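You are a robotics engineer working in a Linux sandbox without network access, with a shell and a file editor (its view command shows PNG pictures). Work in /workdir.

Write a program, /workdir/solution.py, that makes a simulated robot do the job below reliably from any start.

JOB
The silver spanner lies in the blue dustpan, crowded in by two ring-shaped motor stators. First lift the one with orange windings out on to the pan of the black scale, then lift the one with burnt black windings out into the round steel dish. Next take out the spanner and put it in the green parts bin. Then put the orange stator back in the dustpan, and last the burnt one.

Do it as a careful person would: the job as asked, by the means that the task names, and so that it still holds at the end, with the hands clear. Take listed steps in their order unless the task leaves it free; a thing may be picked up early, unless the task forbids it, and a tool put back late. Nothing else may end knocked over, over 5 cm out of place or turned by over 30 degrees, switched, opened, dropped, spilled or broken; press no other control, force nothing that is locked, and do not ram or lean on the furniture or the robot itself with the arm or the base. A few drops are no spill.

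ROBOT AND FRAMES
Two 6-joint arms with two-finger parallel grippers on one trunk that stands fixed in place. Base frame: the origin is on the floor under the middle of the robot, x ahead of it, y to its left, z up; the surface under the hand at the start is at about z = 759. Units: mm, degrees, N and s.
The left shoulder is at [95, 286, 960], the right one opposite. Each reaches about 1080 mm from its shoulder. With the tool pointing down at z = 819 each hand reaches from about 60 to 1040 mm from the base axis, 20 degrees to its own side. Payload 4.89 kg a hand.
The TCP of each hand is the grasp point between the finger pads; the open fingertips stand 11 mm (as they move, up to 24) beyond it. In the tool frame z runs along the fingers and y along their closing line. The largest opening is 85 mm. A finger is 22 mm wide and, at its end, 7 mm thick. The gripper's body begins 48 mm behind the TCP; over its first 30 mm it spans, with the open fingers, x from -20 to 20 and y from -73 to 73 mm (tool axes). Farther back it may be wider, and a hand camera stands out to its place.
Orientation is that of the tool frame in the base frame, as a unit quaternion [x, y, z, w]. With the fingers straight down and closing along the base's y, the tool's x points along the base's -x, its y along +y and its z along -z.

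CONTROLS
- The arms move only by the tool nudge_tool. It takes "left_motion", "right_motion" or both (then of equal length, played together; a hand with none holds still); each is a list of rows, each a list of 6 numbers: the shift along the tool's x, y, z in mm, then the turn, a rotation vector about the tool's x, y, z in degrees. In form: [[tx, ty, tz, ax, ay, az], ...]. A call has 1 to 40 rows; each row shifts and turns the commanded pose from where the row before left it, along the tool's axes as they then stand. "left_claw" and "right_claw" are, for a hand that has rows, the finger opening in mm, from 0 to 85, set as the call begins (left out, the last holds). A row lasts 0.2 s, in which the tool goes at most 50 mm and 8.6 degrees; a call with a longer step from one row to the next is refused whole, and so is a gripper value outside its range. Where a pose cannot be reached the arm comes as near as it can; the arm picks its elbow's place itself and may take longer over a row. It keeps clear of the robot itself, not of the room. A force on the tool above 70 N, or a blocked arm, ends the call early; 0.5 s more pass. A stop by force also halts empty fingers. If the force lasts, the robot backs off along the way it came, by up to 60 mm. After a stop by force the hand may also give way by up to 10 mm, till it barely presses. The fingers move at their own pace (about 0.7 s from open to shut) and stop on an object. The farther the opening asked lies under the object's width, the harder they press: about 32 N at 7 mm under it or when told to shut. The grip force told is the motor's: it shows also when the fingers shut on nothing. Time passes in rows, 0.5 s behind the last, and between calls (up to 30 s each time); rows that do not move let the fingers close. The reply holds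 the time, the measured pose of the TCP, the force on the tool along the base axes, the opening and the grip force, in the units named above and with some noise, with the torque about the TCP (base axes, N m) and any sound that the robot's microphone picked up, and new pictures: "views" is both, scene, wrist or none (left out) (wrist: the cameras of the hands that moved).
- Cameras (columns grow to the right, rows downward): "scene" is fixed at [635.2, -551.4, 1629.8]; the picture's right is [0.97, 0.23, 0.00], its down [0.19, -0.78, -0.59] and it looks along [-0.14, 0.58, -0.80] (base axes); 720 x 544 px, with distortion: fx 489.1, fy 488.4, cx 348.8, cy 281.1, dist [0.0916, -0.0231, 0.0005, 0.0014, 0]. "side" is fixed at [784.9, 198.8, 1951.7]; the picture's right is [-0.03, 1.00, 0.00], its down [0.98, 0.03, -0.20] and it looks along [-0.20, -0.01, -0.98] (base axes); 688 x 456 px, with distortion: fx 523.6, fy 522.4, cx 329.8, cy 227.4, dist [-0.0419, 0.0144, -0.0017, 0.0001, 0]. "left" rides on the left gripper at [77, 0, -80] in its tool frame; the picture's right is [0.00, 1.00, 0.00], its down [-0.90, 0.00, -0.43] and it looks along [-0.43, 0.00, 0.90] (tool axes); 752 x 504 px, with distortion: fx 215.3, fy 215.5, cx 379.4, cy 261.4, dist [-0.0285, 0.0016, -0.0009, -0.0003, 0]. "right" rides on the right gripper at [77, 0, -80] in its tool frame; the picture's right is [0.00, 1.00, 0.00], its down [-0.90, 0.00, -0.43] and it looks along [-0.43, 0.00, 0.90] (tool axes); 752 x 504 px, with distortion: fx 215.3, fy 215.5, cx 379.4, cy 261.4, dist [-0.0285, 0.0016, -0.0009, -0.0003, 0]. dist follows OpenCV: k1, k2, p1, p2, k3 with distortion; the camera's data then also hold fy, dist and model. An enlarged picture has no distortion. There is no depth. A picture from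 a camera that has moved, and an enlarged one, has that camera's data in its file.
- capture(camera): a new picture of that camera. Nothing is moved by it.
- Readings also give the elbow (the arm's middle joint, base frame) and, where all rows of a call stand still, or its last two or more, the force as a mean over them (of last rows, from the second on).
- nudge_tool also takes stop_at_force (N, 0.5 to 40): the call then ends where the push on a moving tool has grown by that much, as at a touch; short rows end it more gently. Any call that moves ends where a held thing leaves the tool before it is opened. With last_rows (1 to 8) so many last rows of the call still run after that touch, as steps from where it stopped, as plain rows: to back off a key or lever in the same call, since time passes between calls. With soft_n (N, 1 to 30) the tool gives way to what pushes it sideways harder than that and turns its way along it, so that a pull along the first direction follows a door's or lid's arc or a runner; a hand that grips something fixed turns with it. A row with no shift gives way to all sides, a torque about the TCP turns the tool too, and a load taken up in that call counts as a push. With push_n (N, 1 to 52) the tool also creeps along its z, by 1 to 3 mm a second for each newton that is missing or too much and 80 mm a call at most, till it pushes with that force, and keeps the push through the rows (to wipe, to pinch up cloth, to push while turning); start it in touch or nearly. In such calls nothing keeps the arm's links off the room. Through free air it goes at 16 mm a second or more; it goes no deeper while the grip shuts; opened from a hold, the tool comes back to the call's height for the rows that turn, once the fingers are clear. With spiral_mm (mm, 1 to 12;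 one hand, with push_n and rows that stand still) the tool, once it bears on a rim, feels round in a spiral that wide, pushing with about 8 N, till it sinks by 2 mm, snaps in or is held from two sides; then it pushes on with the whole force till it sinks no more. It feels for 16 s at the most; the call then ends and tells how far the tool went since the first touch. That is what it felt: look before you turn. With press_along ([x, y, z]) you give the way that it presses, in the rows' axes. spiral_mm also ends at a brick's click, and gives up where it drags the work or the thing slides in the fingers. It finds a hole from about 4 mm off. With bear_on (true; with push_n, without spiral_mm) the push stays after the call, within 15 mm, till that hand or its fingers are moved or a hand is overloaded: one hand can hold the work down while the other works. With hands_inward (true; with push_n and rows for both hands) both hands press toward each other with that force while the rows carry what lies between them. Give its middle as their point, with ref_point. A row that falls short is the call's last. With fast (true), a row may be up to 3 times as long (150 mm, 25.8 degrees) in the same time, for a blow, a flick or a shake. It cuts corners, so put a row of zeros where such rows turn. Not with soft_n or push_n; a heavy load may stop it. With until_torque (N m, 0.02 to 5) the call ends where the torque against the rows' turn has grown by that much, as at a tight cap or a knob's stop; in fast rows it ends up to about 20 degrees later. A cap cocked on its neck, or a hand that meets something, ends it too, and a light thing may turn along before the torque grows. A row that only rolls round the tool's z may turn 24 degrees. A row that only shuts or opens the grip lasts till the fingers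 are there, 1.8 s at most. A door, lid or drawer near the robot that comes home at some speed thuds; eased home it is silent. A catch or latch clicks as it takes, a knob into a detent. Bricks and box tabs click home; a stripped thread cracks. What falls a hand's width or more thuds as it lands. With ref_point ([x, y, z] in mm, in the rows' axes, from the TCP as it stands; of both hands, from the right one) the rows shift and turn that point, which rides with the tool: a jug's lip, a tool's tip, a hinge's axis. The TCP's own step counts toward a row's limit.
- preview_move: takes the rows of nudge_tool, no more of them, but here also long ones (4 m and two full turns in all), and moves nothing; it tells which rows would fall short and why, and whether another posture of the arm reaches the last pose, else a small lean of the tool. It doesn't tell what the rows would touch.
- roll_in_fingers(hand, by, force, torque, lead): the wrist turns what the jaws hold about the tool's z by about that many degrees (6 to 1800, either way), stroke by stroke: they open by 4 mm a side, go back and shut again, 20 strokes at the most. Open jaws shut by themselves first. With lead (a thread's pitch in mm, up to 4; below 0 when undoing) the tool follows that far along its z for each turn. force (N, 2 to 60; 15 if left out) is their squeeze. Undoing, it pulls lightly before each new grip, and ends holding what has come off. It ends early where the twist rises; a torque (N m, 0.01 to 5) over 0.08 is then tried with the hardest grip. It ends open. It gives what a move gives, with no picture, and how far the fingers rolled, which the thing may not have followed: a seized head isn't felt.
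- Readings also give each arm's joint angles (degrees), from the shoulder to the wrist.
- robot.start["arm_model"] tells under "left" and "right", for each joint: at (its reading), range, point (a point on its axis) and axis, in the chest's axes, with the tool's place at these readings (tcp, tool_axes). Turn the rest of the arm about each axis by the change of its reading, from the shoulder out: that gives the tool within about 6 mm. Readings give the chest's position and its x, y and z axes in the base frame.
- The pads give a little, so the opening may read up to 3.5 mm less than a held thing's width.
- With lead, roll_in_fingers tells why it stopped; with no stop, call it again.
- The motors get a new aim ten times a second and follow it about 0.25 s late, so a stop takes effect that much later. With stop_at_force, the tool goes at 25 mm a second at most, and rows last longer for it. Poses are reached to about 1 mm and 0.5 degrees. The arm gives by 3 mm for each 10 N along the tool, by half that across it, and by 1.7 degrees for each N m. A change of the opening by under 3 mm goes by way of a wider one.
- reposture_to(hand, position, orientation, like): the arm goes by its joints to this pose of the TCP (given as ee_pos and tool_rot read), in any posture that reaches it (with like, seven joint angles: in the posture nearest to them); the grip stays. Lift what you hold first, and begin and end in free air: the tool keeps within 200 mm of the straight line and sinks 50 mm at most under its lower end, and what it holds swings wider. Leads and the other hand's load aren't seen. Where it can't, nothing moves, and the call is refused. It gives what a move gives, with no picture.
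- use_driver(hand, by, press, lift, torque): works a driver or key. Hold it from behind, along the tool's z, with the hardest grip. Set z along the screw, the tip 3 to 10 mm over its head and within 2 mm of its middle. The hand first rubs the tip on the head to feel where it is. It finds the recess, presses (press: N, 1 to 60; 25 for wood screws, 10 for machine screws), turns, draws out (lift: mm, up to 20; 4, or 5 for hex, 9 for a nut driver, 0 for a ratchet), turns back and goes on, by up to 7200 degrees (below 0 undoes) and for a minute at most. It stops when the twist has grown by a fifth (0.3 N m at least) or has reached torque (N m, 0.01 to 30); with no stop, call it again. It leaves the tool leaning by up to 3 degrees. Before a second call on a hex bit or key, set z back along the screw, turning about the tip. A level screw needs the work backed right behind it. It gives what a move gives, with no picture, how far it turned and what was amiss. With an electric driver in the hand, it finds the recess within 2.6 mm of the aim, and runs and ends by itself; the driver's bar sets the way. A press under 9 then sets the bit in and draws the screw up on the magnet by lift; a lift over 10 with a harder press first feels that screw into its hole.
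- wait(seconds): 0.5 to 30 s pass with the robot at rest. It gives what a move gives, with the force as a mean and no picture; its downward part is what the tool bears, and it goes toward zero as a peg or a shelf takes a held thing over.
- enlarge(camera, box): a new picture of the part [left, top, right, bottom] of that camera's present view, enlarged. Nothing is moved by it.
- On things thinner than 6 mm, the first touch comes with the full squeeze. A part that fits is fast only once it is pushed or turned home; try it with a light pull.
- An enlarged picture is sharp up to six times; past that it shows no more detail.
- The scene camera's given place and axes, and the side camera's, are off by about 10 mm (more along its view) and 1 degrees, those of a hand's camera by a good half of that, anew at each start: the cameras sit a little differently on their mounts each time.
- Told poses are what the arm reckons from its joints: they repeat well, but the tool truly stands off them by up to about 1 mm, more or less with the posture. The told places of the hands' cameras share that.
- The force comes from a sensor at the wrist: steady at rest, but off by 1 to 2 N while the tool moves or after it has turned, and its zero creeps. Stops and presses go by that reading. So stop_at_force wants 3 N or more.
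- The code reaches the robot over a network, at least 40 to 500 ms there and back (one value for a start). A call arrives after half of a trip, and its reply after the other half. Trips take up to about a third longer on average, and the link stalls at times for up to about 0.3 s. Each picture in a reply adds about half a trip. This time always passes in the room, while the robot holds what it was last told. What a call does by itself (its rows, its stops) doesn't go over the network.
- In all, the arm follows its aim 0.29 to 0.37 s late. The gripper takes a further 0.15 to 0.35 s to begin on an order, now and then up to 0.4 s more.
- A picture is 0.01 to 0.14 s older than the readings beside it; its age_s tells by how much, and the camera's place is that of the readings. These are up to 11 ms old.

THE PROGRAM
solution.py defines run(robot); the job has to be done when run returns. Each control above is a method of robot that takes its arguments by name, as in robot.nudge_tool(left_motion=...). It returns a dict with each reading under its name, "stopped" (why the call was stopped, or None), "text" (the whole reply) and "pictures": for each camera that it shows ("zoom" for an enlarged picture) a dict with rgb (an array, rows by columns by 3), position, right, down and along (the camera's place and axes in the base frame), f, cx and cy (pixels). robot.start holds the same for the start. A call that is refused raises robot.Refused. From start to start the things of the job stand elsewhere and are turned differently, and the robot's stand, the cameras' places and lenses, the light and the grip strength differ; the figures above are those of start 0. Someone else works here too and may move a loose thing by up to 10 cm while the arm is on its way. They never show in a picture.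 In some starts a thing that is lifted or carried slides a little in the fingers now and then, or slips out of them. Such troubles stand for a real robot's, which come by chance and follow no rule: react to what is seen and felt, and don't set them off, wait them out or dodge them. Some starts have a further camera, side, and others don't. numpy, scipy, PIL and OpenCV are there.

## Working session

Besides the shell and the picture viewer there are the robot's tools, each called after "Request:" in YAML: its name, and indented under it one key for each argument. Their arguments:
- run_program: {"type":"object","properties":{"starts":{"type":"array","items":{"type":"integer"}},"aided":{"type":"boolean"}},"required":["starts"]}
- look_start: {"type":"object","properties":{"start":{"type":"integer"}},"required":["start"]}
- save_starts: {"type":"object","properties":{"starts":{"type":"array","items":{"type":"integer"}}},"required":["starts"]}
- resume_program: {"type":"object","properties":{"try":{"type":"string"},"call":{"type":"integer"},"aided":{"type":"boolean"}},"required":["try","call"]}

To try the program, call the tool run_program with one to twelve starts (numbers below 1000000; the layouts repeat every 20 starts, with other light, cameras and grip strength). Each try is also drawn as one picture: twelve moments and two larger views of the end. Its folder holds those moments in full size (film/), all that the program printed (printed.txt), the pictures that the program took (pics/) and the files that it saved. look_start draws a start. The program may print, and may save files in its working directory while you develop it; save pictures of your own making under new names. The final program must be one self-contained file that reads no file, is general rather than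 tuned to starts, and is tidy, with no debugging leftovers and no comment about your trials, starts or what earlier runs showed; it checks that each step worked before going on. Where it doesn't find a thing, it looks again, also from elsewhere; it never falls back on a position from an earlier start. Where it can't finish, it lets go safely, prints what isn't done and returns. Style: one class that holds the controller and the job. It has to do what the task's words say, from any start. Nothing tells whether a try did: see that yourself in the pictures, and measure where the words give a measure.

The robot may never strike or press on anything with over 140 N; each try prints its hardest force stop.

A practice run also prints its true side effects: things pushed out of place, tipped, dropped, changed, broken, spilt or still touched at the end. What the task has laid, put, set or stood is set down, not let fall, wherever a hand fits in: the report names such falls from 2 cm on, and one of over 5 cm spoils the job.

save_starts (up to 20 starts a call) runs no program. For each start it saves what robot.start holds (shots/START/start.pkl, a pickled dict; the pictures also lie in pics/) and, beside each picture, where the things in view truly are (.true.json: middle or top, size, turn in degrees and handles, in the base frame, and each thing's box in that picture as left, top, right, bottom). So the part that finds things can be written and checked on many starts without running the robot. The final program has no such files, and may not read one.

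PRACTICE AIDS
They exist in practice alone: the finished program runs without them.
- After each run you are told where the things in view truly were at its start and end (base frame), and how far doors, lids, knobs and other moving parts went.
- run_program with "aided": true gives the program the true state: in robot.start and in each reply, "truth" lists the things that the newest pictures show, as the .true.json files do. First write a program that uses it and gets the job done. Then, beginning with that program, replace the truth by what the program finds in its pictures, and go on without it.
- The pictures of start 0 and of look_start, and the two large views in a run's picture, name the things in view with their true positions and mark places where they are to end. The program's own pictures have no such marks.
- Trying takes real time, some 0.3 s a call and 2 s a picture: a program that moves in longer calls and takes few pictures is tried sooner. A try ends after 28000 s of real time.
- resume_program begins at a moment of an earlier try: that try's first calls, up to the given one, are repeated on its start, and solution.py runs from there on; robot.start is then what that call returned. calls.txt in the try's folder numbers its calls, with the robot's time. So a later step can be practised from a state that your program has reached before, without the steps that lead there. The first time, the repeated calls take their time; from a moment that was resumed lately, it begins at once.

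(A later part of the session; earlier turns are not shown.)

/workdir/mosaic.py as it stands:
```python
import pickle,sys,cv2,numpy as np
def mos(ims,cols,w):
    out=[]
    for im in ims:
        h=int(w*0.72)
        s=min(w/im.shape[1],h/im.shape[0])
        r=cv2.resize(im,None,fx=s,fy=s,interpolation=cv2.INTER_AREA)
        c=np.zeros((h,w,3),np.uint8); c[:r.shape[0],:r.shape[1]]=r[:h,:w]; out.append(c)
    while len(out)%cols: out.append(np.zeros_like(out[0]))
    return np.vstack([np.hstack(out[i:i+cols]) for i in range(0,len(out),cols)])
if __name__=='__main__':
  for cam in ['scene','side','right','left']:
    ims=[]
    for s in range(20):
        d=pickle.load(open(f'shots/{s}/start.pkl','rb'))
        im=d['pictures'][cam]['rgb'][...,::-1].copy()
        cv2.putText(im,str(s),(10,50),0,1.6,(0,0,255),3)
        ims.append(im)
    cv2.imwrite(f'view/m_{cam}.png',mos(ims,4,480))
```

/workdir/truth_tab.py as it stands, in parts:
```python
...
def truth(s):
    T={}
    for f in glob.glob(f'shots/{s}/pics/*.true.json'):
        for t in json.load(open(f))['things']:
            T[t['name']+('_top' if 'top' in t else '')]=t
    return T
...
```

View /workdir/view/m_scene.png

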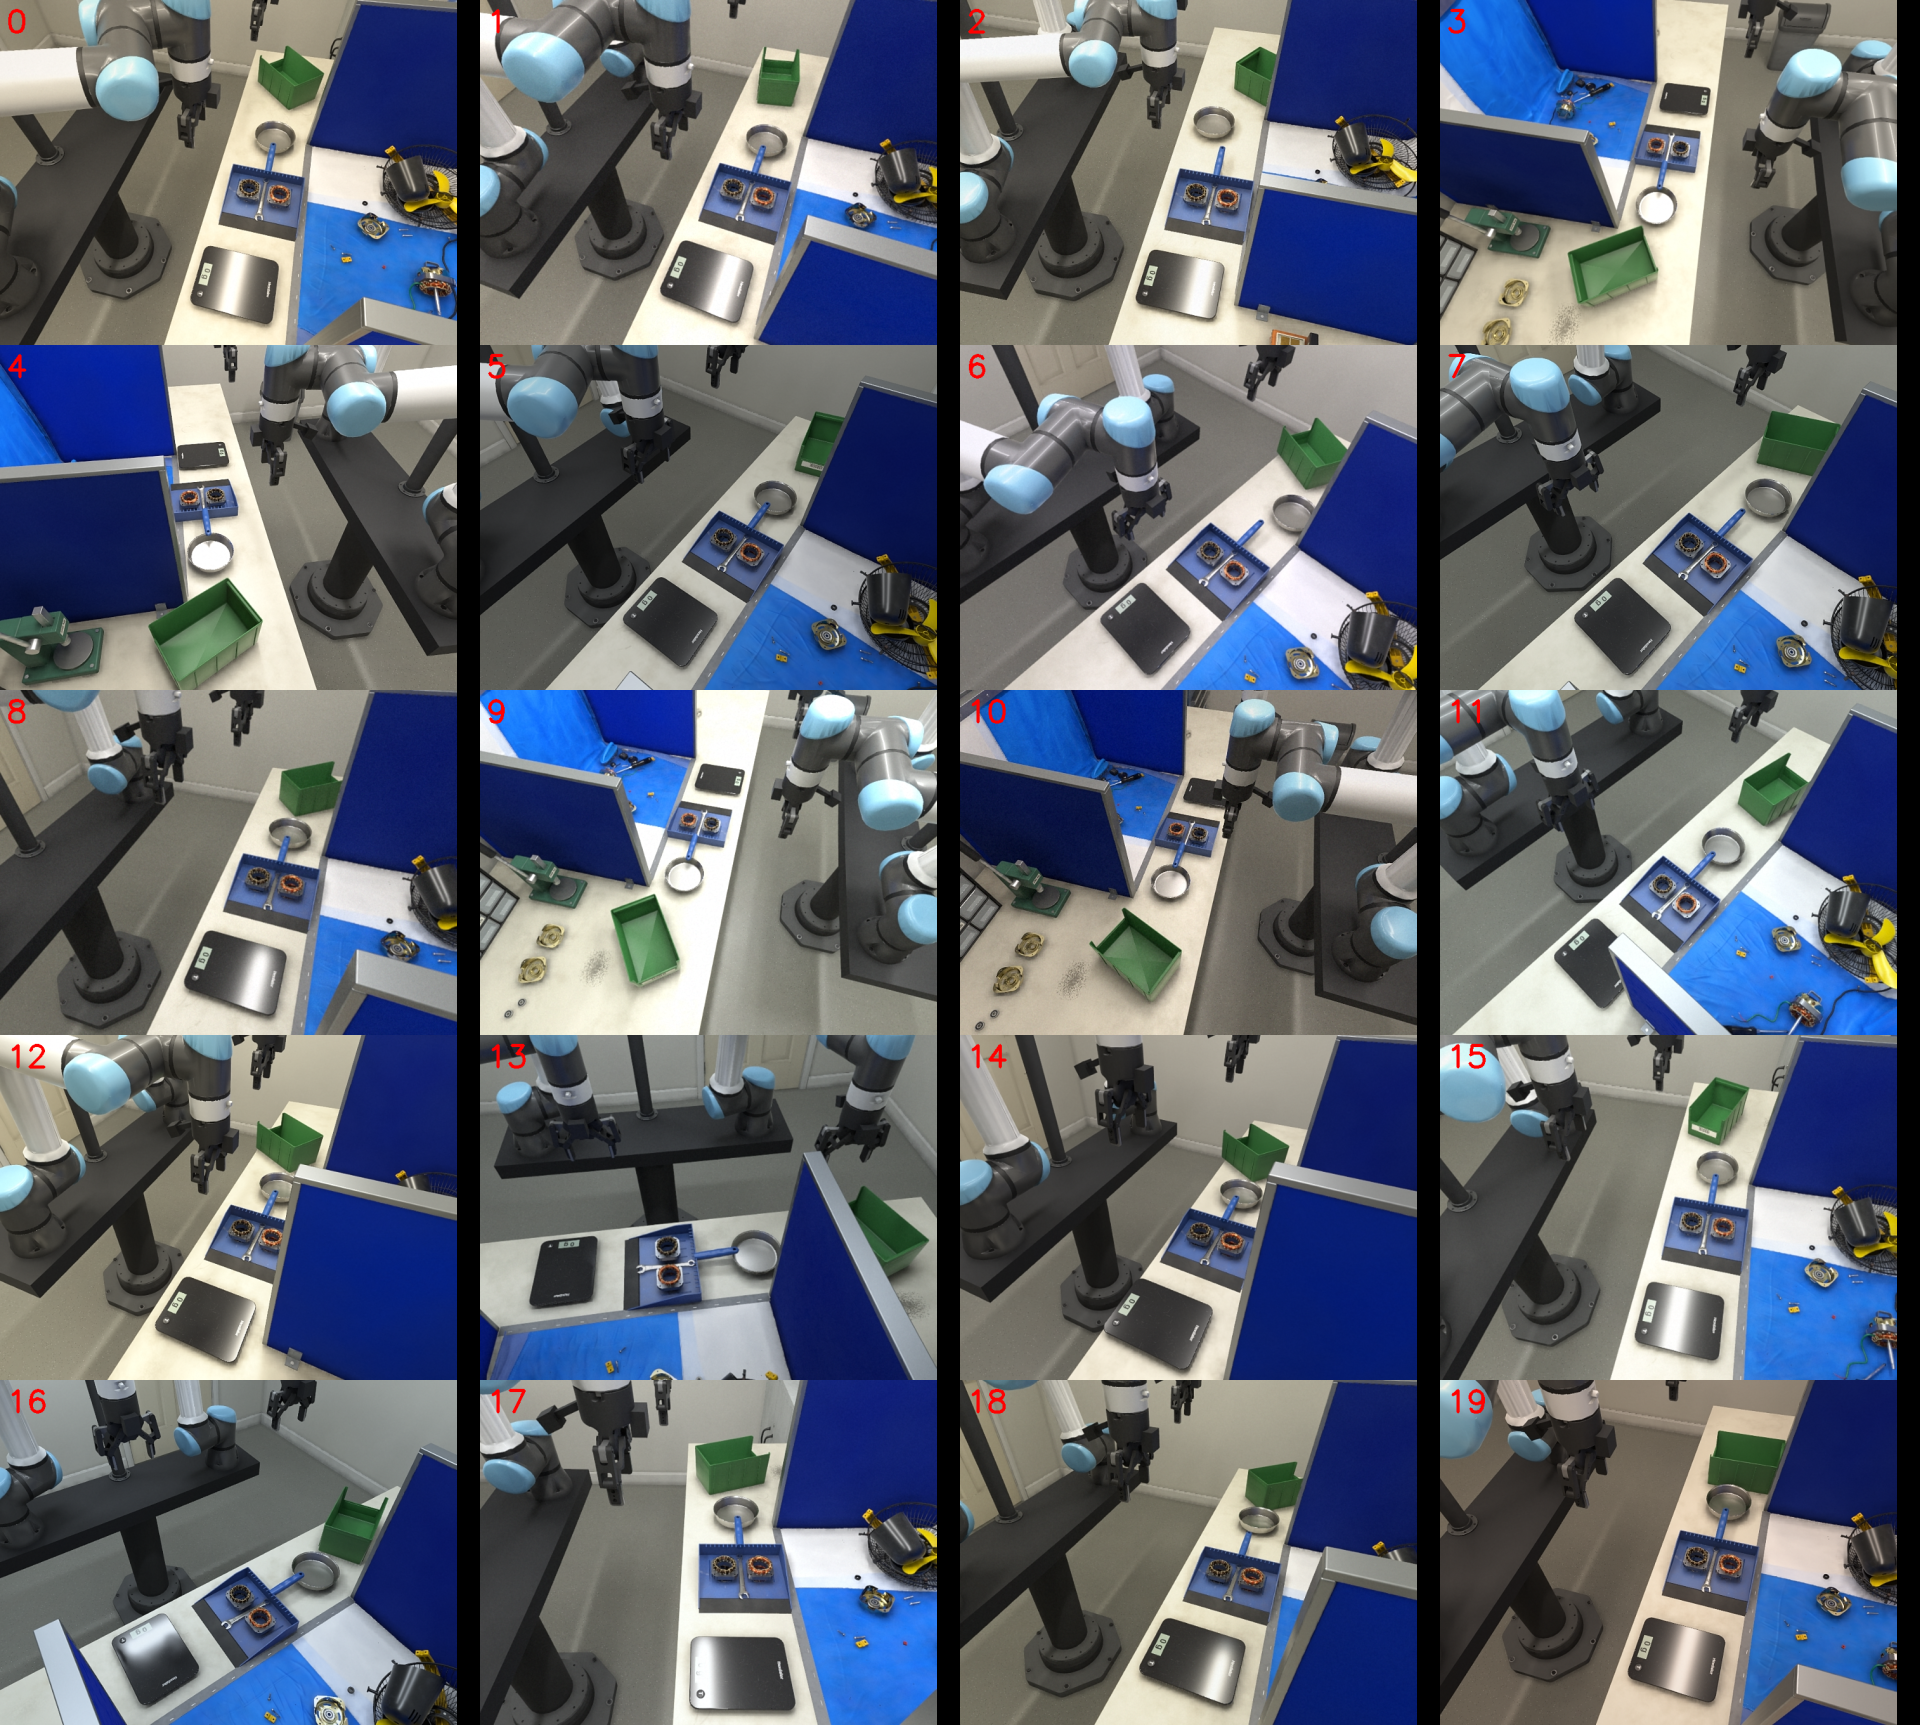

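View /workdir/view/m_side.png

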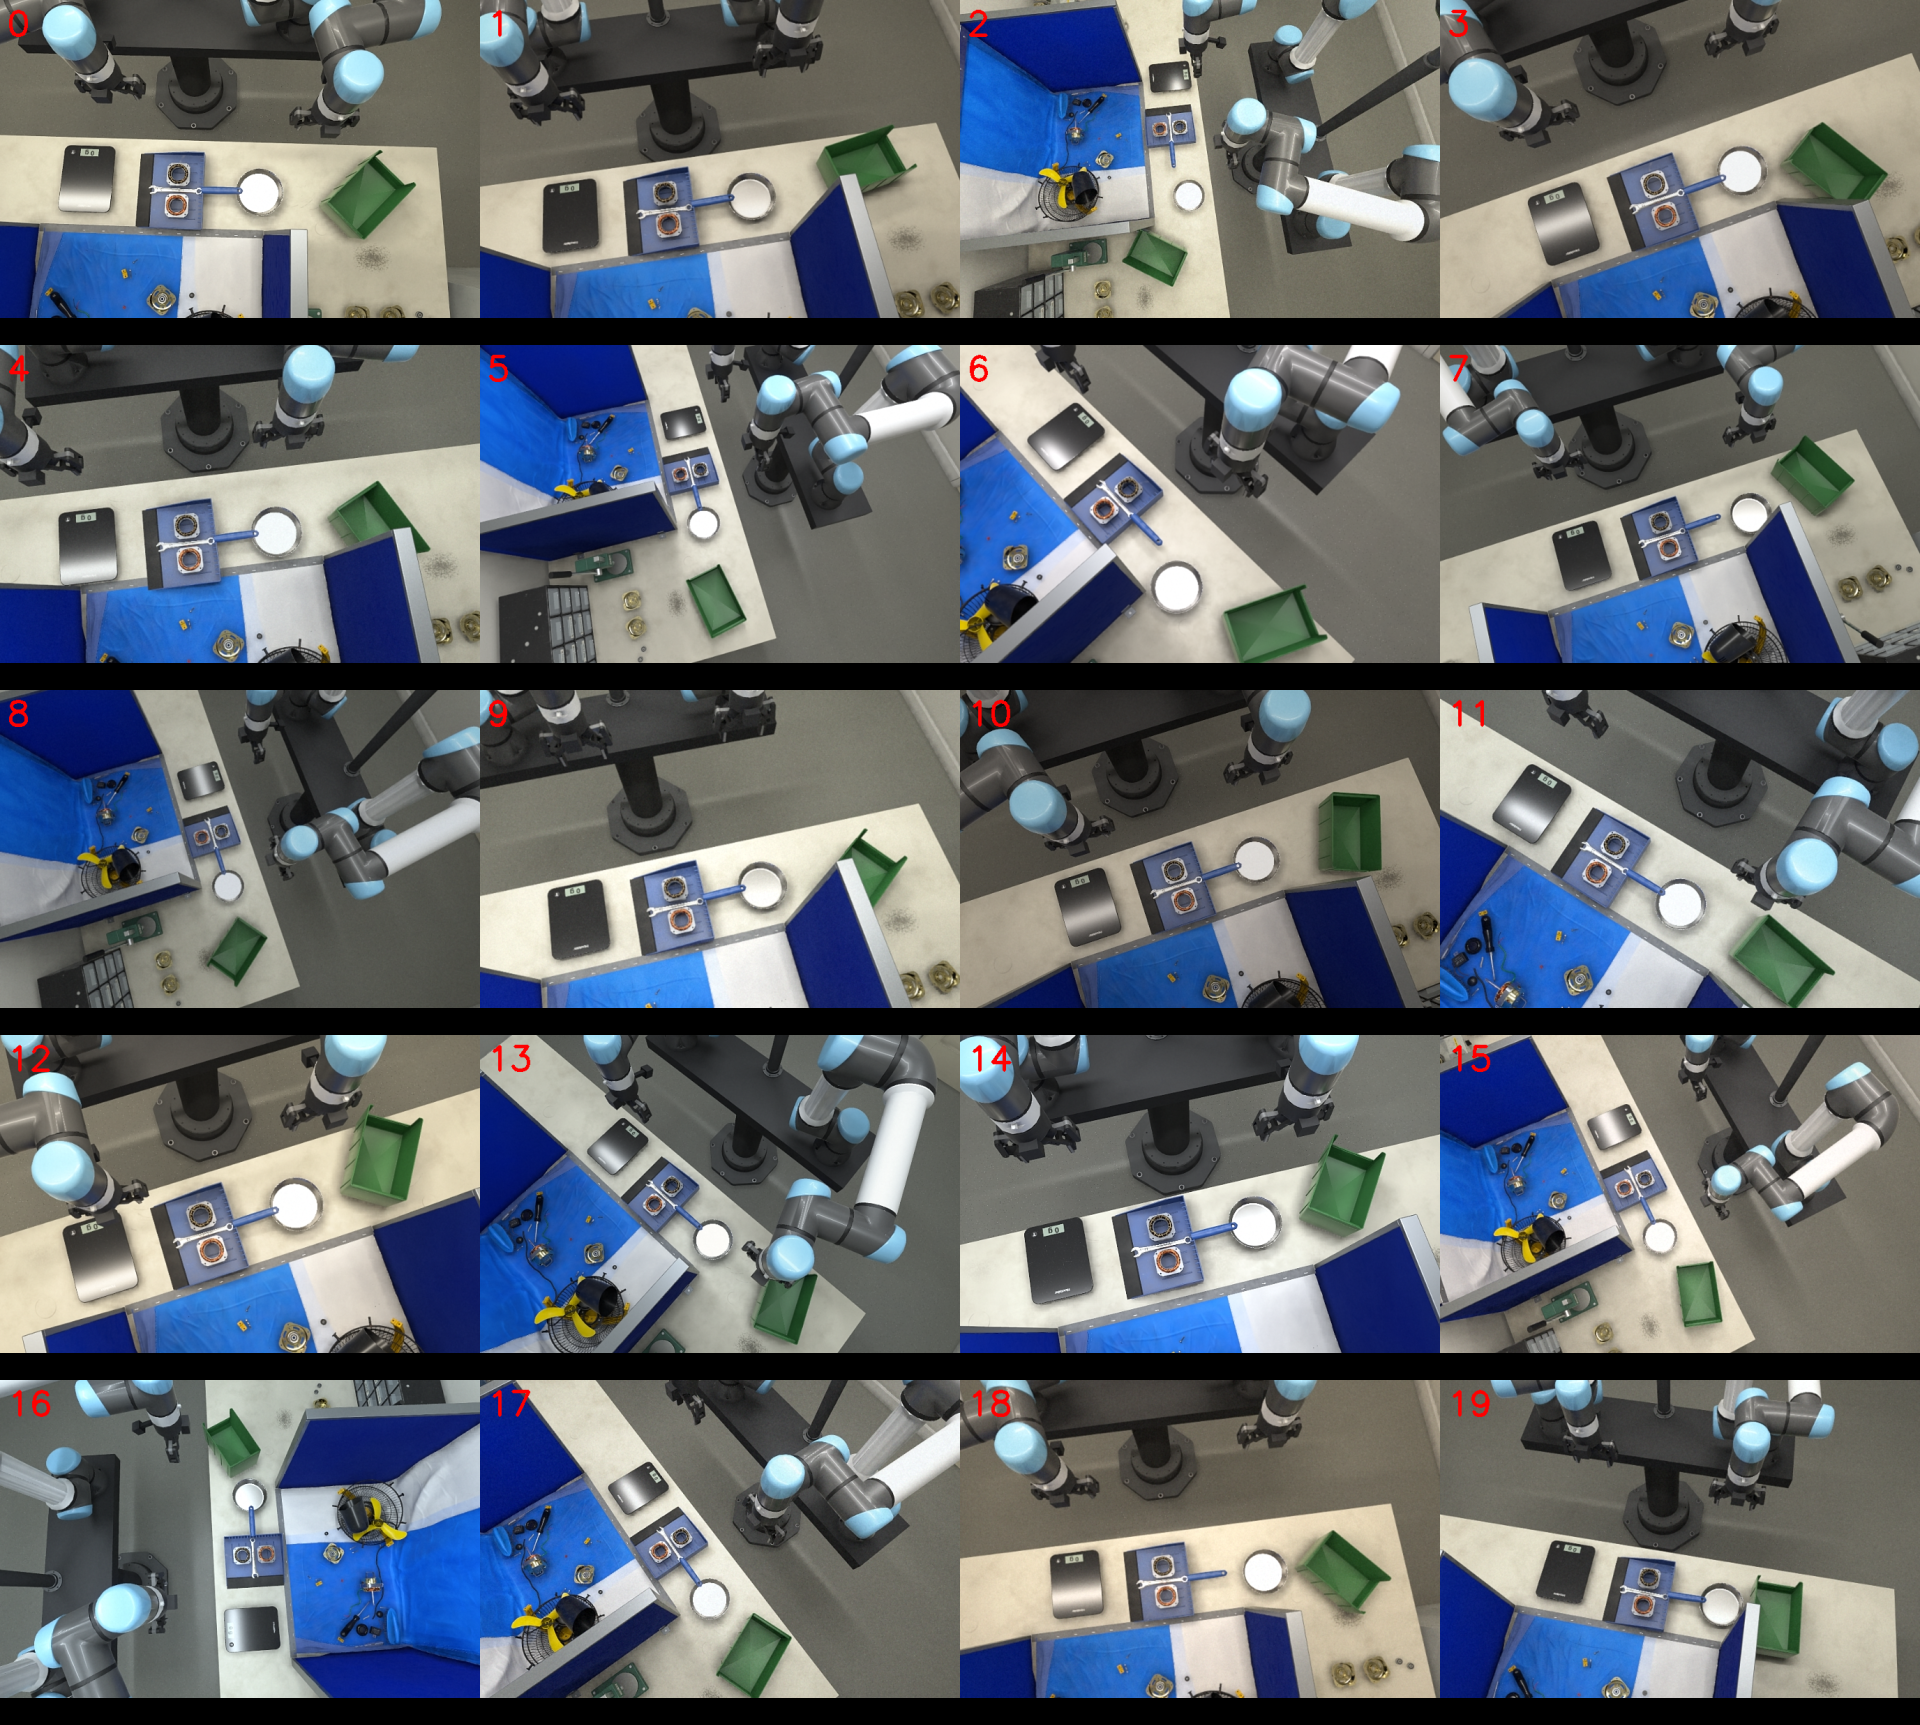

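View /workdir/view/m_right.png

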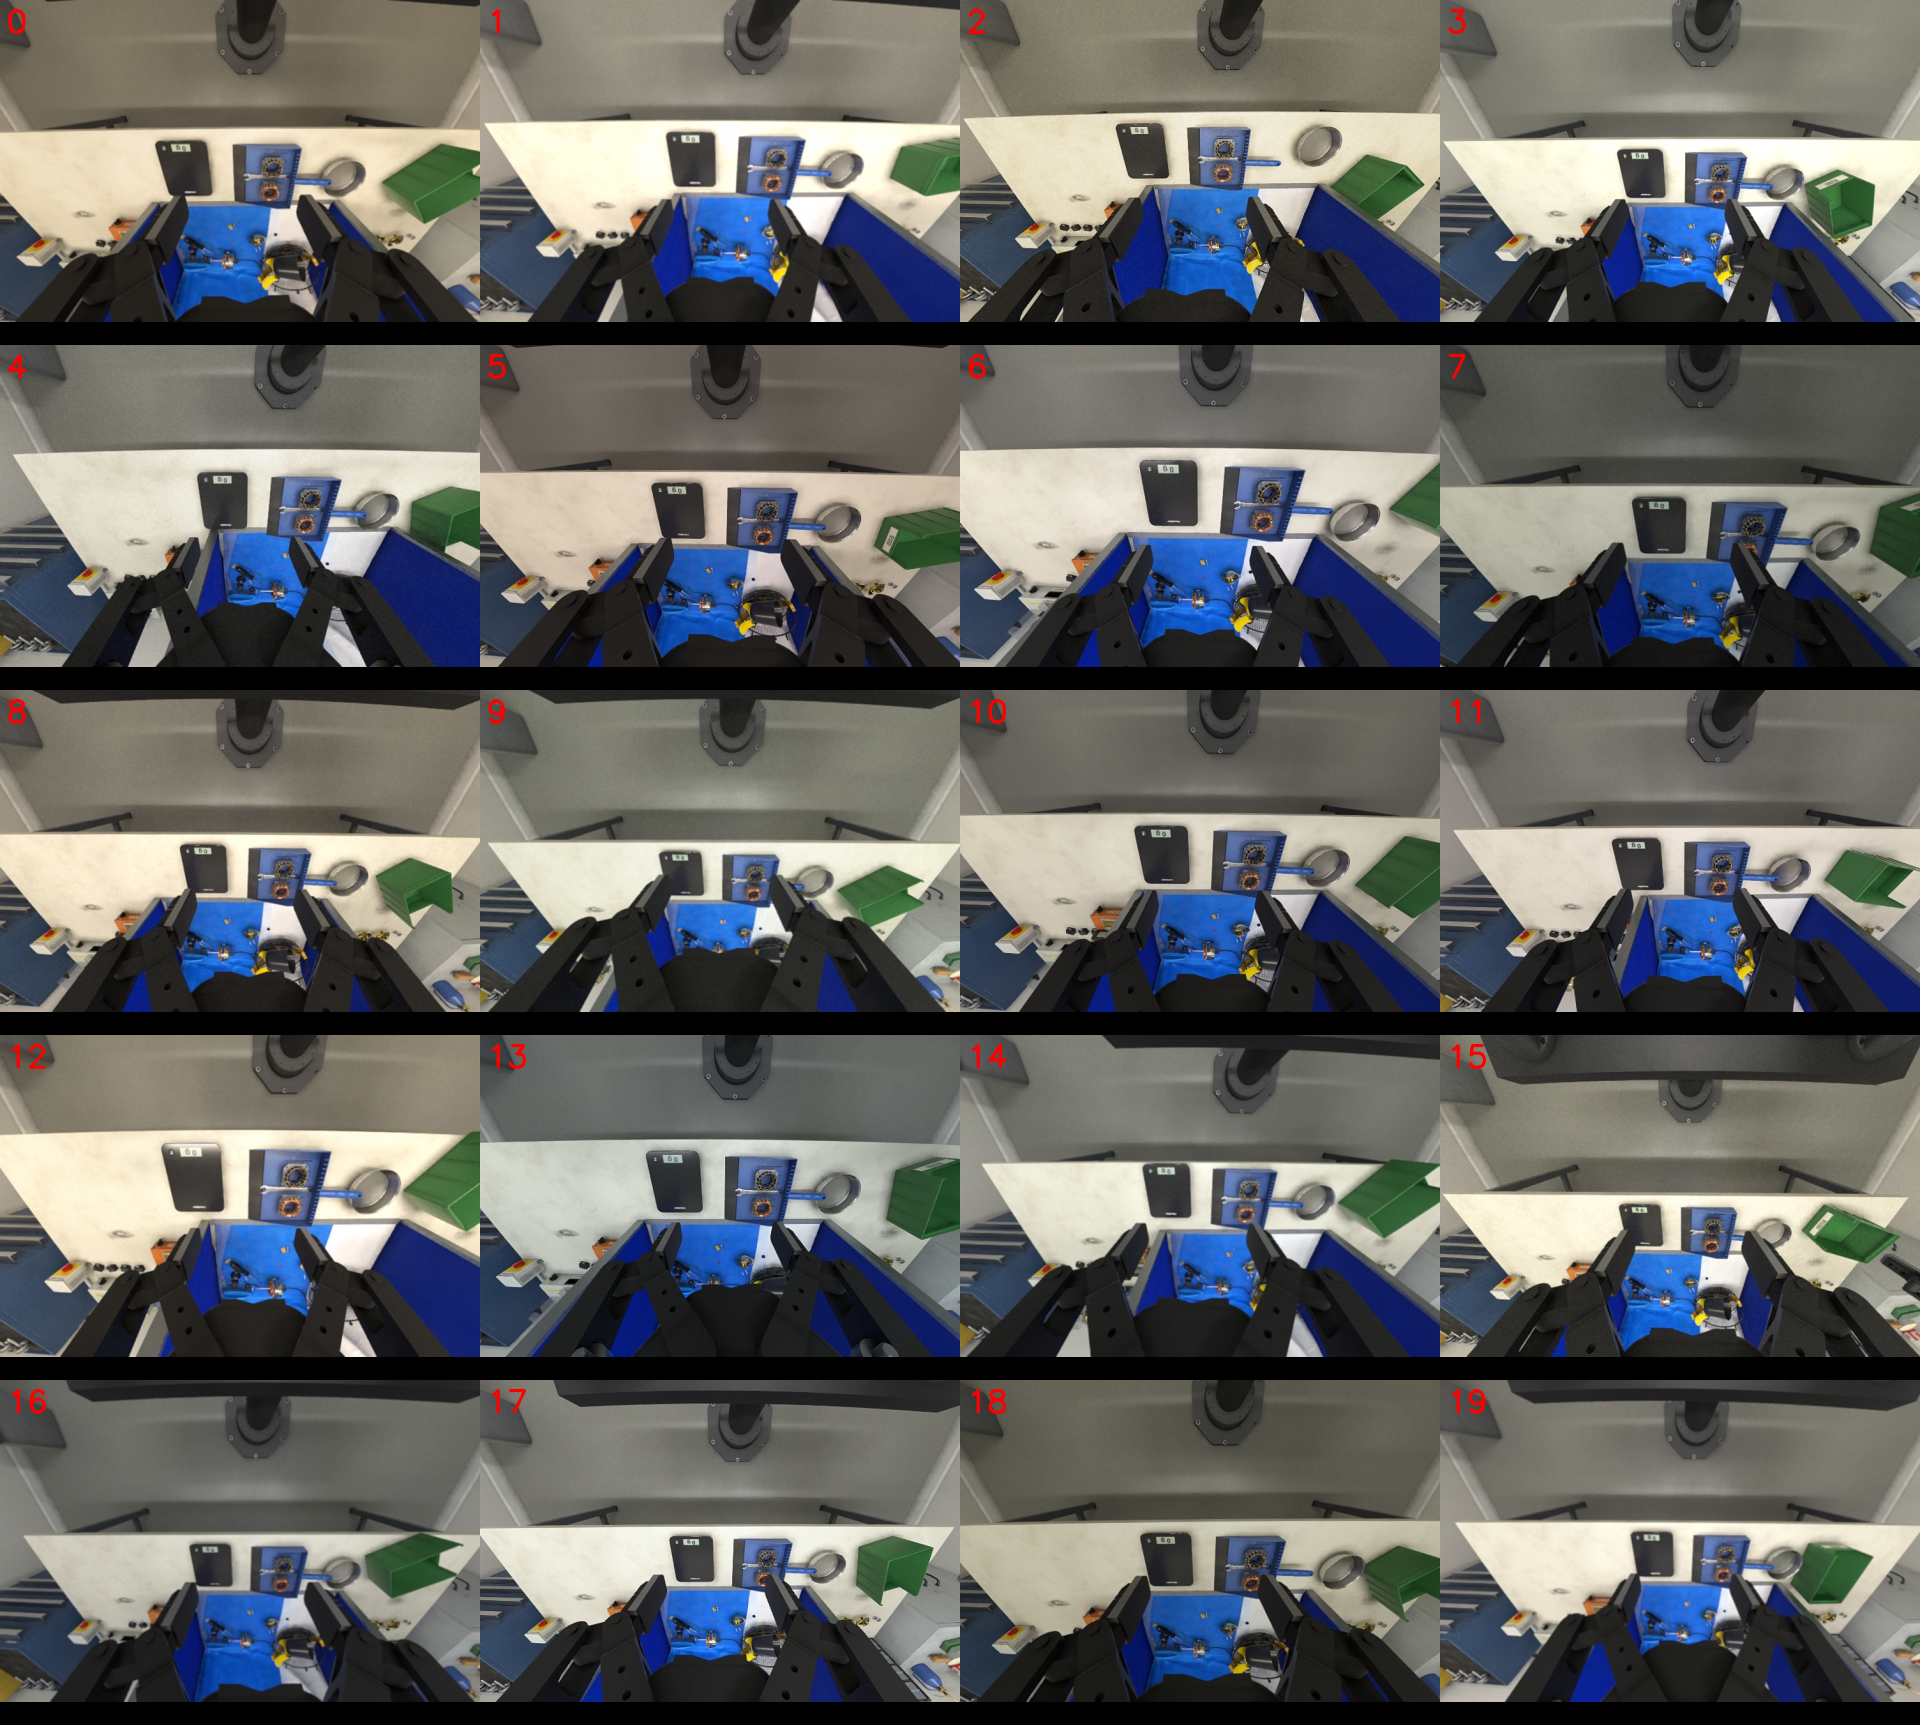

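```bash
cd /workdir; python3 - <<'E'
import pickle, numpy as np
from scipy.spatial.transform import Rotation as R
np.set_printoptions(precision=2,suppress=True,linewidth=200)
for s in range(20):
    d=pickle.load(open(f'shots/{s}/start.pkl','rb'))
    o=[]
    for h in ['right','left']:
        p=d['pictures'][h]; Rt=R.from_quat(d[h+'_tool_rot']).as_matrix(); t=np.array(d[h+'_ee_pos'])
        o.append(f"{Rt.T@(p['position']-t)} {Rt.T@p['along']} {Rt.T@p['right']} {p['f']} {p['dist'][:2]}")
    print(s,*o)
E
```

```text
0 [ 77.04  -0.4  -79.75] [-0.43  0.    0.9 ] [ 0.  1. -0.] 215.3 [-0.03  0.  ] [ 76.2    0.36 -79.9 ] [-0.43 -0.    0.9 ] [-0.  1.  0.] 215.3 [-0.03  0.  ]
1 [ 76.7  -0.2 -79.4] [-0.43 -0.    0.9 ] [-0.  1.  0.] 215.3 [-0.03  0.  ] [ 75.8   0.6 -79.8] [-0.43 -0.    0.9 ] [-0.  1.  0.] 215.3 [-0.03  0.  ]
2 [ 77.16  -0.2  -79.85] [-0.43  0.    0.9 ] [-0.  1. -0.] 215.3 [-0.03  0.  ] [ 76.   -0.9 -80.1] [-0.43  0.    0.9 ] [-0.  1. -0.] 215.3 [-0.03  0.  ]
3 [ 76.9  -0.5 -79.9] [-0.43  0.    0.9 ] [ 0.  1. -0.] 215.3 [-0.03  0.  ] [ 76.    0.  -80.4] [-0.43  0.    0.9 ] [ 0.  1. -0.] 215.3 [-0.03  0.  ]
4 [ 75.45  -0.4  -75.45] [-0.43 -0.    0.9 ] [0. 1. 0.] 215.3 [-0.03  0.  ] [ 76.26  -0.8  -80.05] [-0.43 -0.    0.9 ] [-0.  1.  0.] 215.3 [-0.03  0.  ]
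5 [ 76.6   0.3 -79.5] [-0.43  0.    0.9 ] [ 0.  1. -0.] 215.3 [-0.03  0.  ] [ 77.7   0.1 -80. ] [-0.43  0.    0.9 ] [ 0.  1. -0.] 215.3 [-0.03  0.  ]
6 [ 76.64   0.2  -79.75] [-0.43  0.    0.9 ] [-0.  1. -0.] 215.3 [-0.03  0.  ] [ 77.9    0.34 -80.3 ] [-0.43  0.    0.9 ] [ 0.  1. -0.] 215.3 [-0.03  0.  ]
7 [ 76.6    0.19 -79.9 ] [-0.43  0.    0.9 ] [ 0.  1. -0.] 215.3 [-0.03  0.  ] [ 78.1    0.37 -80.3 ] [-0.43 -0.    0.9 ] [-0.  1.  0.] 215.3 [-0.03  0.  ]
8 [ 76.74  -0.45 -79.85] [-0.43  0.    0.9 ] [ 0.  1. -0.] 215.3 [-0.03  0.  ] [ 75.6   0.3 -80. ] [-0.43  0.    0.9 ] [-0.  1. -0.] 215.3 [-0.03  0.  ]
9 [ 77.1    0.05 -79.7 ] [-0.43  0.    0.9 ] [0. 1. 0.] 215.3 [-0.03  0.  ] [ 78.1   0.  -80. ] [-0.43 -0.    0.9 ] [0. 1. 0.] 215.3 [-0.03  0.  ]
10 [ 76.7   0.2 -79.4] [-0.43 -0.    0.9 ] [-0.  1.  0.] 215.3 [-0.03  0.  ] [ 77.94   0.54 -80.06] [-0.43  0.    0.9 ] [ 0.  1. -0.] 215.3 [-0.03  0.  ]
11 [ 76.6   -0.25 -79.6 ] [-0.43 -0.    0.9 ] [-0.  1.  0.] 215.3 [-0.03  0.  ] [ 76.14   0.7  -80.35] [-0.43  0.    0.9 ] [-0.  1. -0.] 215.3 [-0.03  0.  ]
12 [ 76.56   0.2  -79.85] [-0.43  0.    0.9 ] [-0.  1. -0.] 215.3 [-0.03  0.  ] [ 77.7   0.5 -80.3] [-0.43  0.    0.9 ] [ 0.  1. -0.] 215.3 [-0.03  0.  ]
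13 [ 76.2    0.25 -79.  ] [-0.43  0.    0.9 ] [-0.  1. -0.] 215.3 [-0.03  0.  ] [ 77.8   0.5 -79.9] [-0.43  0.    0.9 ] [ 0.  1. -0.] 215.3 [-0.03  0.  ]
14 [ 77.1    0.49 -79.8 ] [-0.43  0.    0.9 ] [0. 1. 0.] 215.3 [-0.03  0.  ] [ 78.1  -0.2 -80.3] [-0.43  0.    0.9 ] [-0.  1. -0.] 215.3 [-0.03  0.  ]
15 [ 76.6  -0.1 -79.5] [-0.43 -0.    0.9 ] [0. 1. 0.] 215.3 [-0.03  0.  ] [ 76.5   0.9 -80.3] [-0.43 -0.    0.9 ] [0. 1. 0.] 215.3 [-0.03  0.  ]
16 [ 76.7  -0.2 -80. ] [-0.43 -0.    0.9 ] [-0.  1.  0.] 215.3 [-0.03  0.  ] [ 75.9   0.3 -80.4] [-0.43 -0.    0.9 ] [-0.  1.  0.] 215.3 [-0.03  0.  ]
17 [ 76.64   0.3  -79.45] [-0.43  0.    0.9 ] [ 0.  1. -0.] 215.3 [-0.03  0.  ] [ 77.5   1.2 -80.1] [-0.43  0.    0.9 ] [ 0.  1. -0.] 215.3 [-0.03  0.  ]
18 [ 76.8   0.2 -79.8] [-0.43 -0.    0.9 ] [-0.  1.  0.] 215.3 [-0.03  0.  ] [ 77.9   0.1 -79.9] [-0.43 -0.    0.9 ] [-0.  1.  0.] 215.3 [-0.03  0.  ]
19 [ 77.   0. -80.] [-0.43  0.    0.9 ] [ 0.  1. -0.] 215.3 [-0.03  0.  ] [ 76.7   -0.15 -80.1 ] [-0.43 -0.    0.9 ] [0. 1. 0.] 215.3 [-0.03  0.  ]
```

```bash
cd /workdir; mkdir -p dev; cat > dev/base.py <<'E'
import numpy as np, pickle, math
from scipy.spatial.transform import Rotation as Rot
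DOWN=np.diag([-1.,1.,-1.])
def ori(yaw=0,lean=0,roll=0):
    return Rot.from_euler('z',yaw,degrees=True).as_matrix()@Rot.from_euler('y',-lean,degrees=True).as_matrix()@Rot.from_euler('x',roll,degrees=True).as_matrix()@DOWN
class B:
    def __init__(s,robot):
        s.r=robot; s.last=dict(robot.start); s.log=[('start',robot.start)]; s.truth={}
        s.note(robot.start)
    def note(s,o):
        for k,v in o.items():
            if k not in('pictures','text'): s.last[k]=v
        for t in (o.get('truth') or []):
            if isinstance(t,dict): s.truth[t['name']+('_top' if 'top' in t else '')]=t
        return o
    def pose(s,h): return np.array(s.last[h+'_ee_pos'],float),Rot.from_quat(s.last[h+'_tool_rot']).as_matrix()
    def rows(s,h,p,R,step=40,astep=7):
        p0,R0=s.pose(h); rv=Rot.from_matrix(R0.T@R).as_rotvec()
        n=max(1,int(math.ceil(max(np.linalg.norm(p-p0)/step,np.degrees(np.linalg.norm(rv))/astep))))
        out=[];Rk=R0
        for i in range(n):
            out.append([float(x) for x in list(Rk.T@((p-p0)/n))+list(np.degrees(rv)/n)]); Rk=Rk@Rot.from_rotvec(rv/n).as_matrix()
        return out
    def move(s,h,p,R,claw=None,step=40,tag='',still=0,**k):
        a={h+'_motion':s.rows(h,np.array(p,float),R,step)+[[0.]*6]*still}
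        if claw is not None: a[h+'_claw']=claw
        o=s.note(s.r.nudge_tool(**a,**k)); s.log.append((tag,o))
        print(tag,h,'t',o['time_s'],'aim',np.round(p,1),'got',o[h+'_ee_pos'],o[h+'_tool_rot'],'F',o[h+'_force'],'w',o[h+'_width'],o[h+'_grip_force'],o['stopped'])
        return o
    def cap(s,c,tag=''):
        o=s.note(s.r.capture(camera=c)); s.log.append((tag,o)); return o['pictures'][c]
    def zoom(s,c,box,tag=''):
        o=s.note(s.r.enlarge(camera=c,box=[int(b) for b in box])); s.log.append((tag,o)); return o['pictures']['zoom']
    def save(s): pickle.dump(s.log,open('log.pkl','wb'))
def proj(c,P):
    d=np.asarray(P,float)-c['position']; z=d@c['along']; x=d@c['right']/z; y=d@c['down']/z
    return np.stack([c['cx']+c['f']*x,c['cy']+c['f']*y],-1)
E
cat dev/base.py > solution.py; cat >> solution.py <<'E'
def run(robot):
    b=B(robot)
    print(type(robot.start['truth']), str(robot.start['truth'])[:300])
    T=b.truth
    d=np.array(T['dustpan_top']['top']); dish=np.array(T['dish_top']['top']); bn=np.array(T['box for tested parts']['centre']); sc=np.array(T['scrap scale pan_top']['top'])
    def shot(h,P,half,tag):
        c=b.cap(h,tag); u=proj(c,P)
        z=b.zoom(h,[max(0,u[0]-half),max(0,u[1]-half*.67),min(752,u[0]+half),min(504,u[1]+half*.67)],tag+'_z')
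        print({k:(v.shape if k=='rgb' else v) for k,v in z.items()})
    o=b.move('right',[d[0]-20,d[1],1000],ori(0),tag='a',still=2); print(o['text']); print(list(o))
    shot('right',d+[0,0,20],125,'pan')
    b.move('right',[d[0]+20,d[1],900],ori(0),tag='b',still=2)
    shot('right',d+[0,0,20],180,'pan_near')
    b.move('right',[d[0]-130,d[1],880],ori(0,25),tag='b2',still=2)
    shot('right',d+[0,0,20],150,'pan_side')
    b.move('right',[d[0]-20,d[1]-130,900],ori(60,20),tag='b3',still=2)
    shot('right',d+[0,0,20],150,'pan_side2')
    b.move('right',[sc[0],sc[1],950],ori(0),tag='c',still=2)
    shot('right',sc,150,'scale')
    b.move('left',[dish[0]-20,dish[1],950],ori(0),tag='d',still=2)
    shot('left',dish,125,'dish')
    b.cap('scene','sc'); b.cap('side','si')
    b.move('left',[dish[0]-130,dish[1],900],ori(0,25),tag='d2',still=2)
    shot('left',dish,125,'dish_side')
    b.move('left',[bn[0]-20,bn[1],1020],ori(0),tag='e',still=2)
    shot('left',bn,170,'bin')
    b.move('left',[bn[0]-200,bn[1]-100,1000],ori(0,35),tag='e2',still=2)
    shot('left',bn,170,'bin_side')
    b.save()
E
```

```text
(no output)
```

Request:
run_program:
  starts: [0]
  aided: true

```text
start 0: the program ran to its end; ended at 27 s after 29 calls; force stops 0; side effects: none; picture: runs/002_start0/film.png
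truly, at the start (base frame, mm): rewound stator middle [702.0, 34.0, 786.0], turned -90.0 degrees; scrap scale pan top [640.0, -266.0, 777.0], turned -90.0 degrees; burnt stator middle [602.0, 34.0, 786.0], turned -90.0 degrees; dish top [652.0, 294.0, 773.0], turned -90.0 degrees; spanner middle [652.0, 24.0, 768.0], turned -90.0 degrees; box for tested parts middle [658.0, 620.0, 821.0], turned -135.0 degrees; dustpan top [652.0, 34.0, 764.0], turned -90.0 degrees; steel parts dish middle [652.0, 294.0, 780.0], turned -90.0 degrees; dustpan middle [652.0, 72.0, 791.0], turned -90.0 degrees; scrap scale middle [622.0, -266.0, 768.0], turned -90.0 degrees; scrap scale tare button middle [536.0, -321.0, 778.0], slid to -0.0 (shut 0.0, open 2.0)
truly, at the end (base frame, mm): rewound stator middle [702.0, 34.0, 786.0], turned -90.0 degrees; scrap scale pan top [640.0, -266.0, 777.0], turned -90.0 degrees; burnt stator middle [602.0, 34.0, 786.0], turned -90.0 degrees; dish top [652.0, 294.0, 773.0], turned -90.0 degrees; spanner middle [652.0, 24.0, 768.0], turned -90.0 degrees; box for tested parts middle [658.0, 620.0, 821.0], turned -135.0 degrees; dustpan top [652.0, 34.0, 764.0], turned -90.0 degrees; scrap scale middle [622.0, -266.0, 768.0], turned -90.0 degrees; scrap scale tare button middle [536.0, -321.0, 778.0], slid to -0.0 (shut 0.0, open 2.0); dustpan middle [652.0, 72.0, 791.0], turned -90.0 degrees; long self-tapping screw middle [879.0, -90.0, 763.0], turned -154.0 degrees; plain yoke clamp middle [918.0, -121.0, 763.0], turned 22.0 degrees; motor screw middle [919.0, -103.0, 763.0], turned 93.0 degrees; steel parts dish middle [652.0, 294.0, 780.0], turned -90.0 degrees; steel-bushed yoke clamp middle [982.0, -354.0, 763.0], turned -40.0 degrees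; lead ends middle [1014.0, -268.0, 761.0], turned -90.0 degrees
truly, parts that move: scrap scale tare button slides from 0 (shut) to 2 (open) mm: -0 at the start, -0 to -0 on the way, -0 at the end; left front guard clip turns from 0 (shut) to 90 (open) degrees: 90 at the start, 90 to 90 on the way, 90 at the end
ray([-0.0025,  1.    ,  0.0024]), 'down': array([ 6.397e-01, -2.000e-04,  7.686e-01]), 'along': array([ 0.7686,  0.0033, -0.6397]), 'f': 525.4, 'cx': 376.6, 'cy': 162.6, 'age_s': 0.039, 'rgb': (503, 752, 3)}
b3 right t 10.5 aim [632. -96. 900.] got [632.1, -95.4, 899.5] [-0.492, 0.853, 0.087, 0.151] F [2.0, -4.7, 0.9] w 85.2 0.0 None
{'position': array([ 582.1, -182. ,  947.8]), 'right': array([-0.8658,  0.5004,  0.0018]), 'down': array([0.3514, 0.6056, 0.714 ]), 'along': array([ 0.3562,  0.6188, -0.7002]), 'f': 523.3, 'cx': 281.7, 'cy': 174.6, 'age_s': 0.044, 'rgb': (503, 752, 3)}
c right t 14.0 aim [ 640. -266.  950.] got [639.8, -265.4, 951.1] [-0.001, 1.0, -0.002, -0.001] F [-0.2, 0.1, 0.1] w 85.2 0.0 None
{'position': array([ 563. , -265.8, 1030.8]), 'right': array([-0.0031,  1.    , -0.0018]), 'down': array([0.9034, 0.0036, 0.4287]), 'along': array([ 4.287e-01, -3.000e-04, -9.034e-01]), 'f': 527.0, 'cx': 376.6, 'cy': 334.3, 'age_s': 0.015, 'rgb': (503, 752, 3)}
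d left t 16.8 aim [632. 294. 950.] got [631.9, 293.5, 949.8] [-0.002, 1.0, 0.001, 0.0] F [-0.6, 0.3, -0.1] w 85.2 0.0 None
{'position': array([ 555.7,  293.4, 1030.2]), 'right': array([-0.0038,  1.    ,  0.0014]), 'down': array([0.903 , 0.0028, 0.4296]), 'along': array([ 0.4296,  0.0029, -0.903 ]), 'f': 637.8, 'cx': 377.0, 'cy': 308.3, 'age_s': 0.016, 'rgb': (503, 752, 3)}
d2 left t 19.7 aim [522. 294. 900.] got [521.8, 294.5, 900.1] [0.001, 0.976, -0.003, 0.218] F [-0.5, 0.3, 0.8] w 85.2 0.0 None
{'position': array([419.3, 295.4, 939.8]), 'right': array([ 0.0039,  1.    , -0.0044]), 'down': array([0.6347, 0.0009, 0.7728]), 'along': array([ 0.7728, -0.0057, -0.6347]), 'f': 635.9, 'cx': 376.9, 'cy': 210.0, 'age_s': 0.023, 'rgb': (503, 752, 3)}
e left t 23.4 aim [ 638.  620. 1020.] got [638.4, 619.7, 1019.9] [0.003, 1.0, 0.002, -0.002] F [0.0, 0.1, 0.3] w 85.2 0.1 None
{'position': array([ 562.7,  619.7, 1100.5]), 'right': array([0.0046, 1.    , 0.0047]), 'down': array([ 0.9046, -0.0063,  0.4262]), 'along': array([ 0.4262,  0.0023, -0.9047]), 'f': 462.8, 'cx': 378.7, 'cy': 305.7, 'age_s': 0.038, 'rgb': (503, 752, 3)}
e2 left t 26.3 aim [ 458.  520. 1000.] got [458.6, 518.6, 1000.5] [-0.003, 0.953, -0.001, 0.302] F [-0.7, 0.8, 1.4] w 85.2 0.0 None
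{'position': array([ 350.5,  518.3, 1021.8]), 'right': array([-0.0066,  1.    , -0.0018]), 'down': array([0.4912, 0.0049, 0.871 ]), 'along': array([ 0.871 ,  0.005 , -0.4912]), 'f': 456.5, 'cx': 243.0, 'cy': 282.9, 'age_s': 0.018, 'rgb': (503, 752, 3)}
```

```bash
cd /workdir; ls runs/002_start0 runs/002_start0/pics | tr '\n' ' '; head -c 2500 runs/002_start0/printed.txt; echo; head -5 runs/002_start0/calls.txt | cut -c1-300; python3 - <<'E'
import pickle,cv2,numpy as np
L=pickle.load(open('runs/002_start0/log.pkl','rb'))
z=[o['pictures']['zoom']['rgb'][...,::-1] for t,o in L if t.endswith('_z')]
from mosaic import mos
cv2.imwrite('view/a.png',mos(z[:4],2,752)); cv2.imwrite('view/b.png',mos(z[4:],3,600))
E
```

```text
runs/002_start0: calls.txt film film.png log.pkl pics printed.txt solution.py  runs/002_start0/pics: 000_left.json 000_left.png 000_right.json 000_right.png 000_scene.json 000_scene.png 000_side.json 000_side.png 002_right.json 002_right.png 003_zoom.json 003_zoom.png 005_right.json 005_right.png 006_zoom.json 006_zoom.png 009_right.json 009_right.png 010_zoom.json 010_zoom.png 012_right.json 012_right.png 013_zoom.json 013_zoom.png 016_right.json 016_right.png 017_zoom.json 017_zoom.png 019_left.json 019_left.png 020_zoom.json 020_zoom.png 021_scene.json 021_scene.png 022_side.json 022_side.png 024_left.json 024_left.png 025_zoom.json 025_zoom.png 028_left.json 028_left.png 029_zoom.json 029_zoom.png 031_left.json 031_left.png 032_zoom.json 032_zoom.png <class 'list'> [{'name': 'rewound stator', 'centre': [702.0, 34.0, 786.0], 'size': [73.0, 73.0, 46.0], 'yaw': -90.0, 'tilt': 0, 'foot_top_z': [762.0, 809.0]}, {'name': 'scrap scale pan', 'top': [640.0, -266.0, 777.0], 'size': [146.0, 140.0], 'yaw': -90.0}, {'name': 'burnt stator', 'centre': [602.0, 34.0,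 786.0], '
a right t 2.4 aim [ 632.   34. 1000.] got [632.0, 34.9, 999.4] [0.0, 1.0, 0.0, 0.0] F [-0.5, -0.3, -0.1] w 85.2 0.0 None
time_s: 2.4
left_ee_pos: [527.9, 404.8, 1123.4]
left_tool_rot: [-0.002, 1.0, 0.0, 0.0]
left_force: [-0.2, 0.3, -0.6]
left_mean force: [-0.16, 0.1, -0.19]
left_moment: [-0.04, -0.04, 0.01]
left_width: 85.2
left_grip_force: 0.0
left_joint angles: [-14.8, -5.8, 0.0, 98.4, 92.6, 90.0, -14.6]
left_elbow: [19.9, 402.0, 1382.9]
right_ee_pos: [632.0, 34.9, 999.4]
right_tool_rot: [0.0, 1.0, 0.0, 0.0]
right_force: [-0.5, -0.3, -0.1]
right_mean force: [0.32, 0.04, -0.21]
right_moment: [0.03, -0.07, 0.0]
right_width: 85.2
right_grip_force: 0.0
right_joint angles: [27.9, 33.3, 0.0, 67.6, 100.9, 90.0, 27.9]
right_elbow: [263.1, -305.0, 1314.9]
right joints allow a turn about the tool's z of: [140.0, -200.0]
chest position: [0.2, -0.1, 960.1]
chest axes: [[1.0, 0.0, -0.0001], [0.0, 1.0, 0.0], [0.0001, 0.0, 1.0]]
['stopped', 'text', 'time_s', 'left_ee_pos', 'left_tool_rot', 'left_force', 'left_mean force', 'left_moment', 'left_width', 'left_grip_force', 'left_joint angles', 'left_elbow', 'right_ee_pos', 'right_tool_rot', 'right_force', 'right_mean force', 'right_moment', 'right_width', 'right_grip_force', 'right_joint angles', 'right_elbow', "right joints allow a turn about the tool's z of", 'chest position', 'chest axes', 'truth', 'pictures']
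{'position': array([ 554.6,   34.3, 1079.3]), 'right': array([-0.001 ,  1.    ,  0.0014]), 'down': array([9.026e-01, 3.000e-04, 4.305e-01]), 'along': array([ 0.4305,  0.0017, -0.9026]), 'f': 637.1, 'cx': 379.9, 'cy': 335.5, 'age_s': 0.024, 'rgb': (503, 752, 3)}
b right t 4.6 aim [672.  34. 900.] got [671.6, 33.3, 900.6] [0.0, 1.0, 0.0, 0.001] F [-0.1, -0.3, 0.2] w 85.2 0.1 None
{'position': array([594.7,  32.8, 980.1]), 'right': array([-0.0011,  1.    ,  0.0016]), 'down': array([9.025e-01, 2.000e-04, 4.306e-01]), 'along': array([ 0.4306,  0.0019, -0.9025]), 'f': 434.5, 'cx': 374.2, 'cy': 325.8, 'age_s': 0.015, 'rgb': (503, 752, 3)}
b2 right t 7.0 aim [522.  34. 880.] got [521.8, 33.5, 880.6] [-0.001, 0.977, 0.001, 0.215] F [0.6, -1.7, 0.4] w 85.2 0.0 None
{'position': array([418.5,  33. , 920.6]), 'right
1 2.4 s nudge_tool
2 2.5 s capture
3 2.7 s enlarge
4 4.6 s nudge_tool
5 4.8 s capture
```

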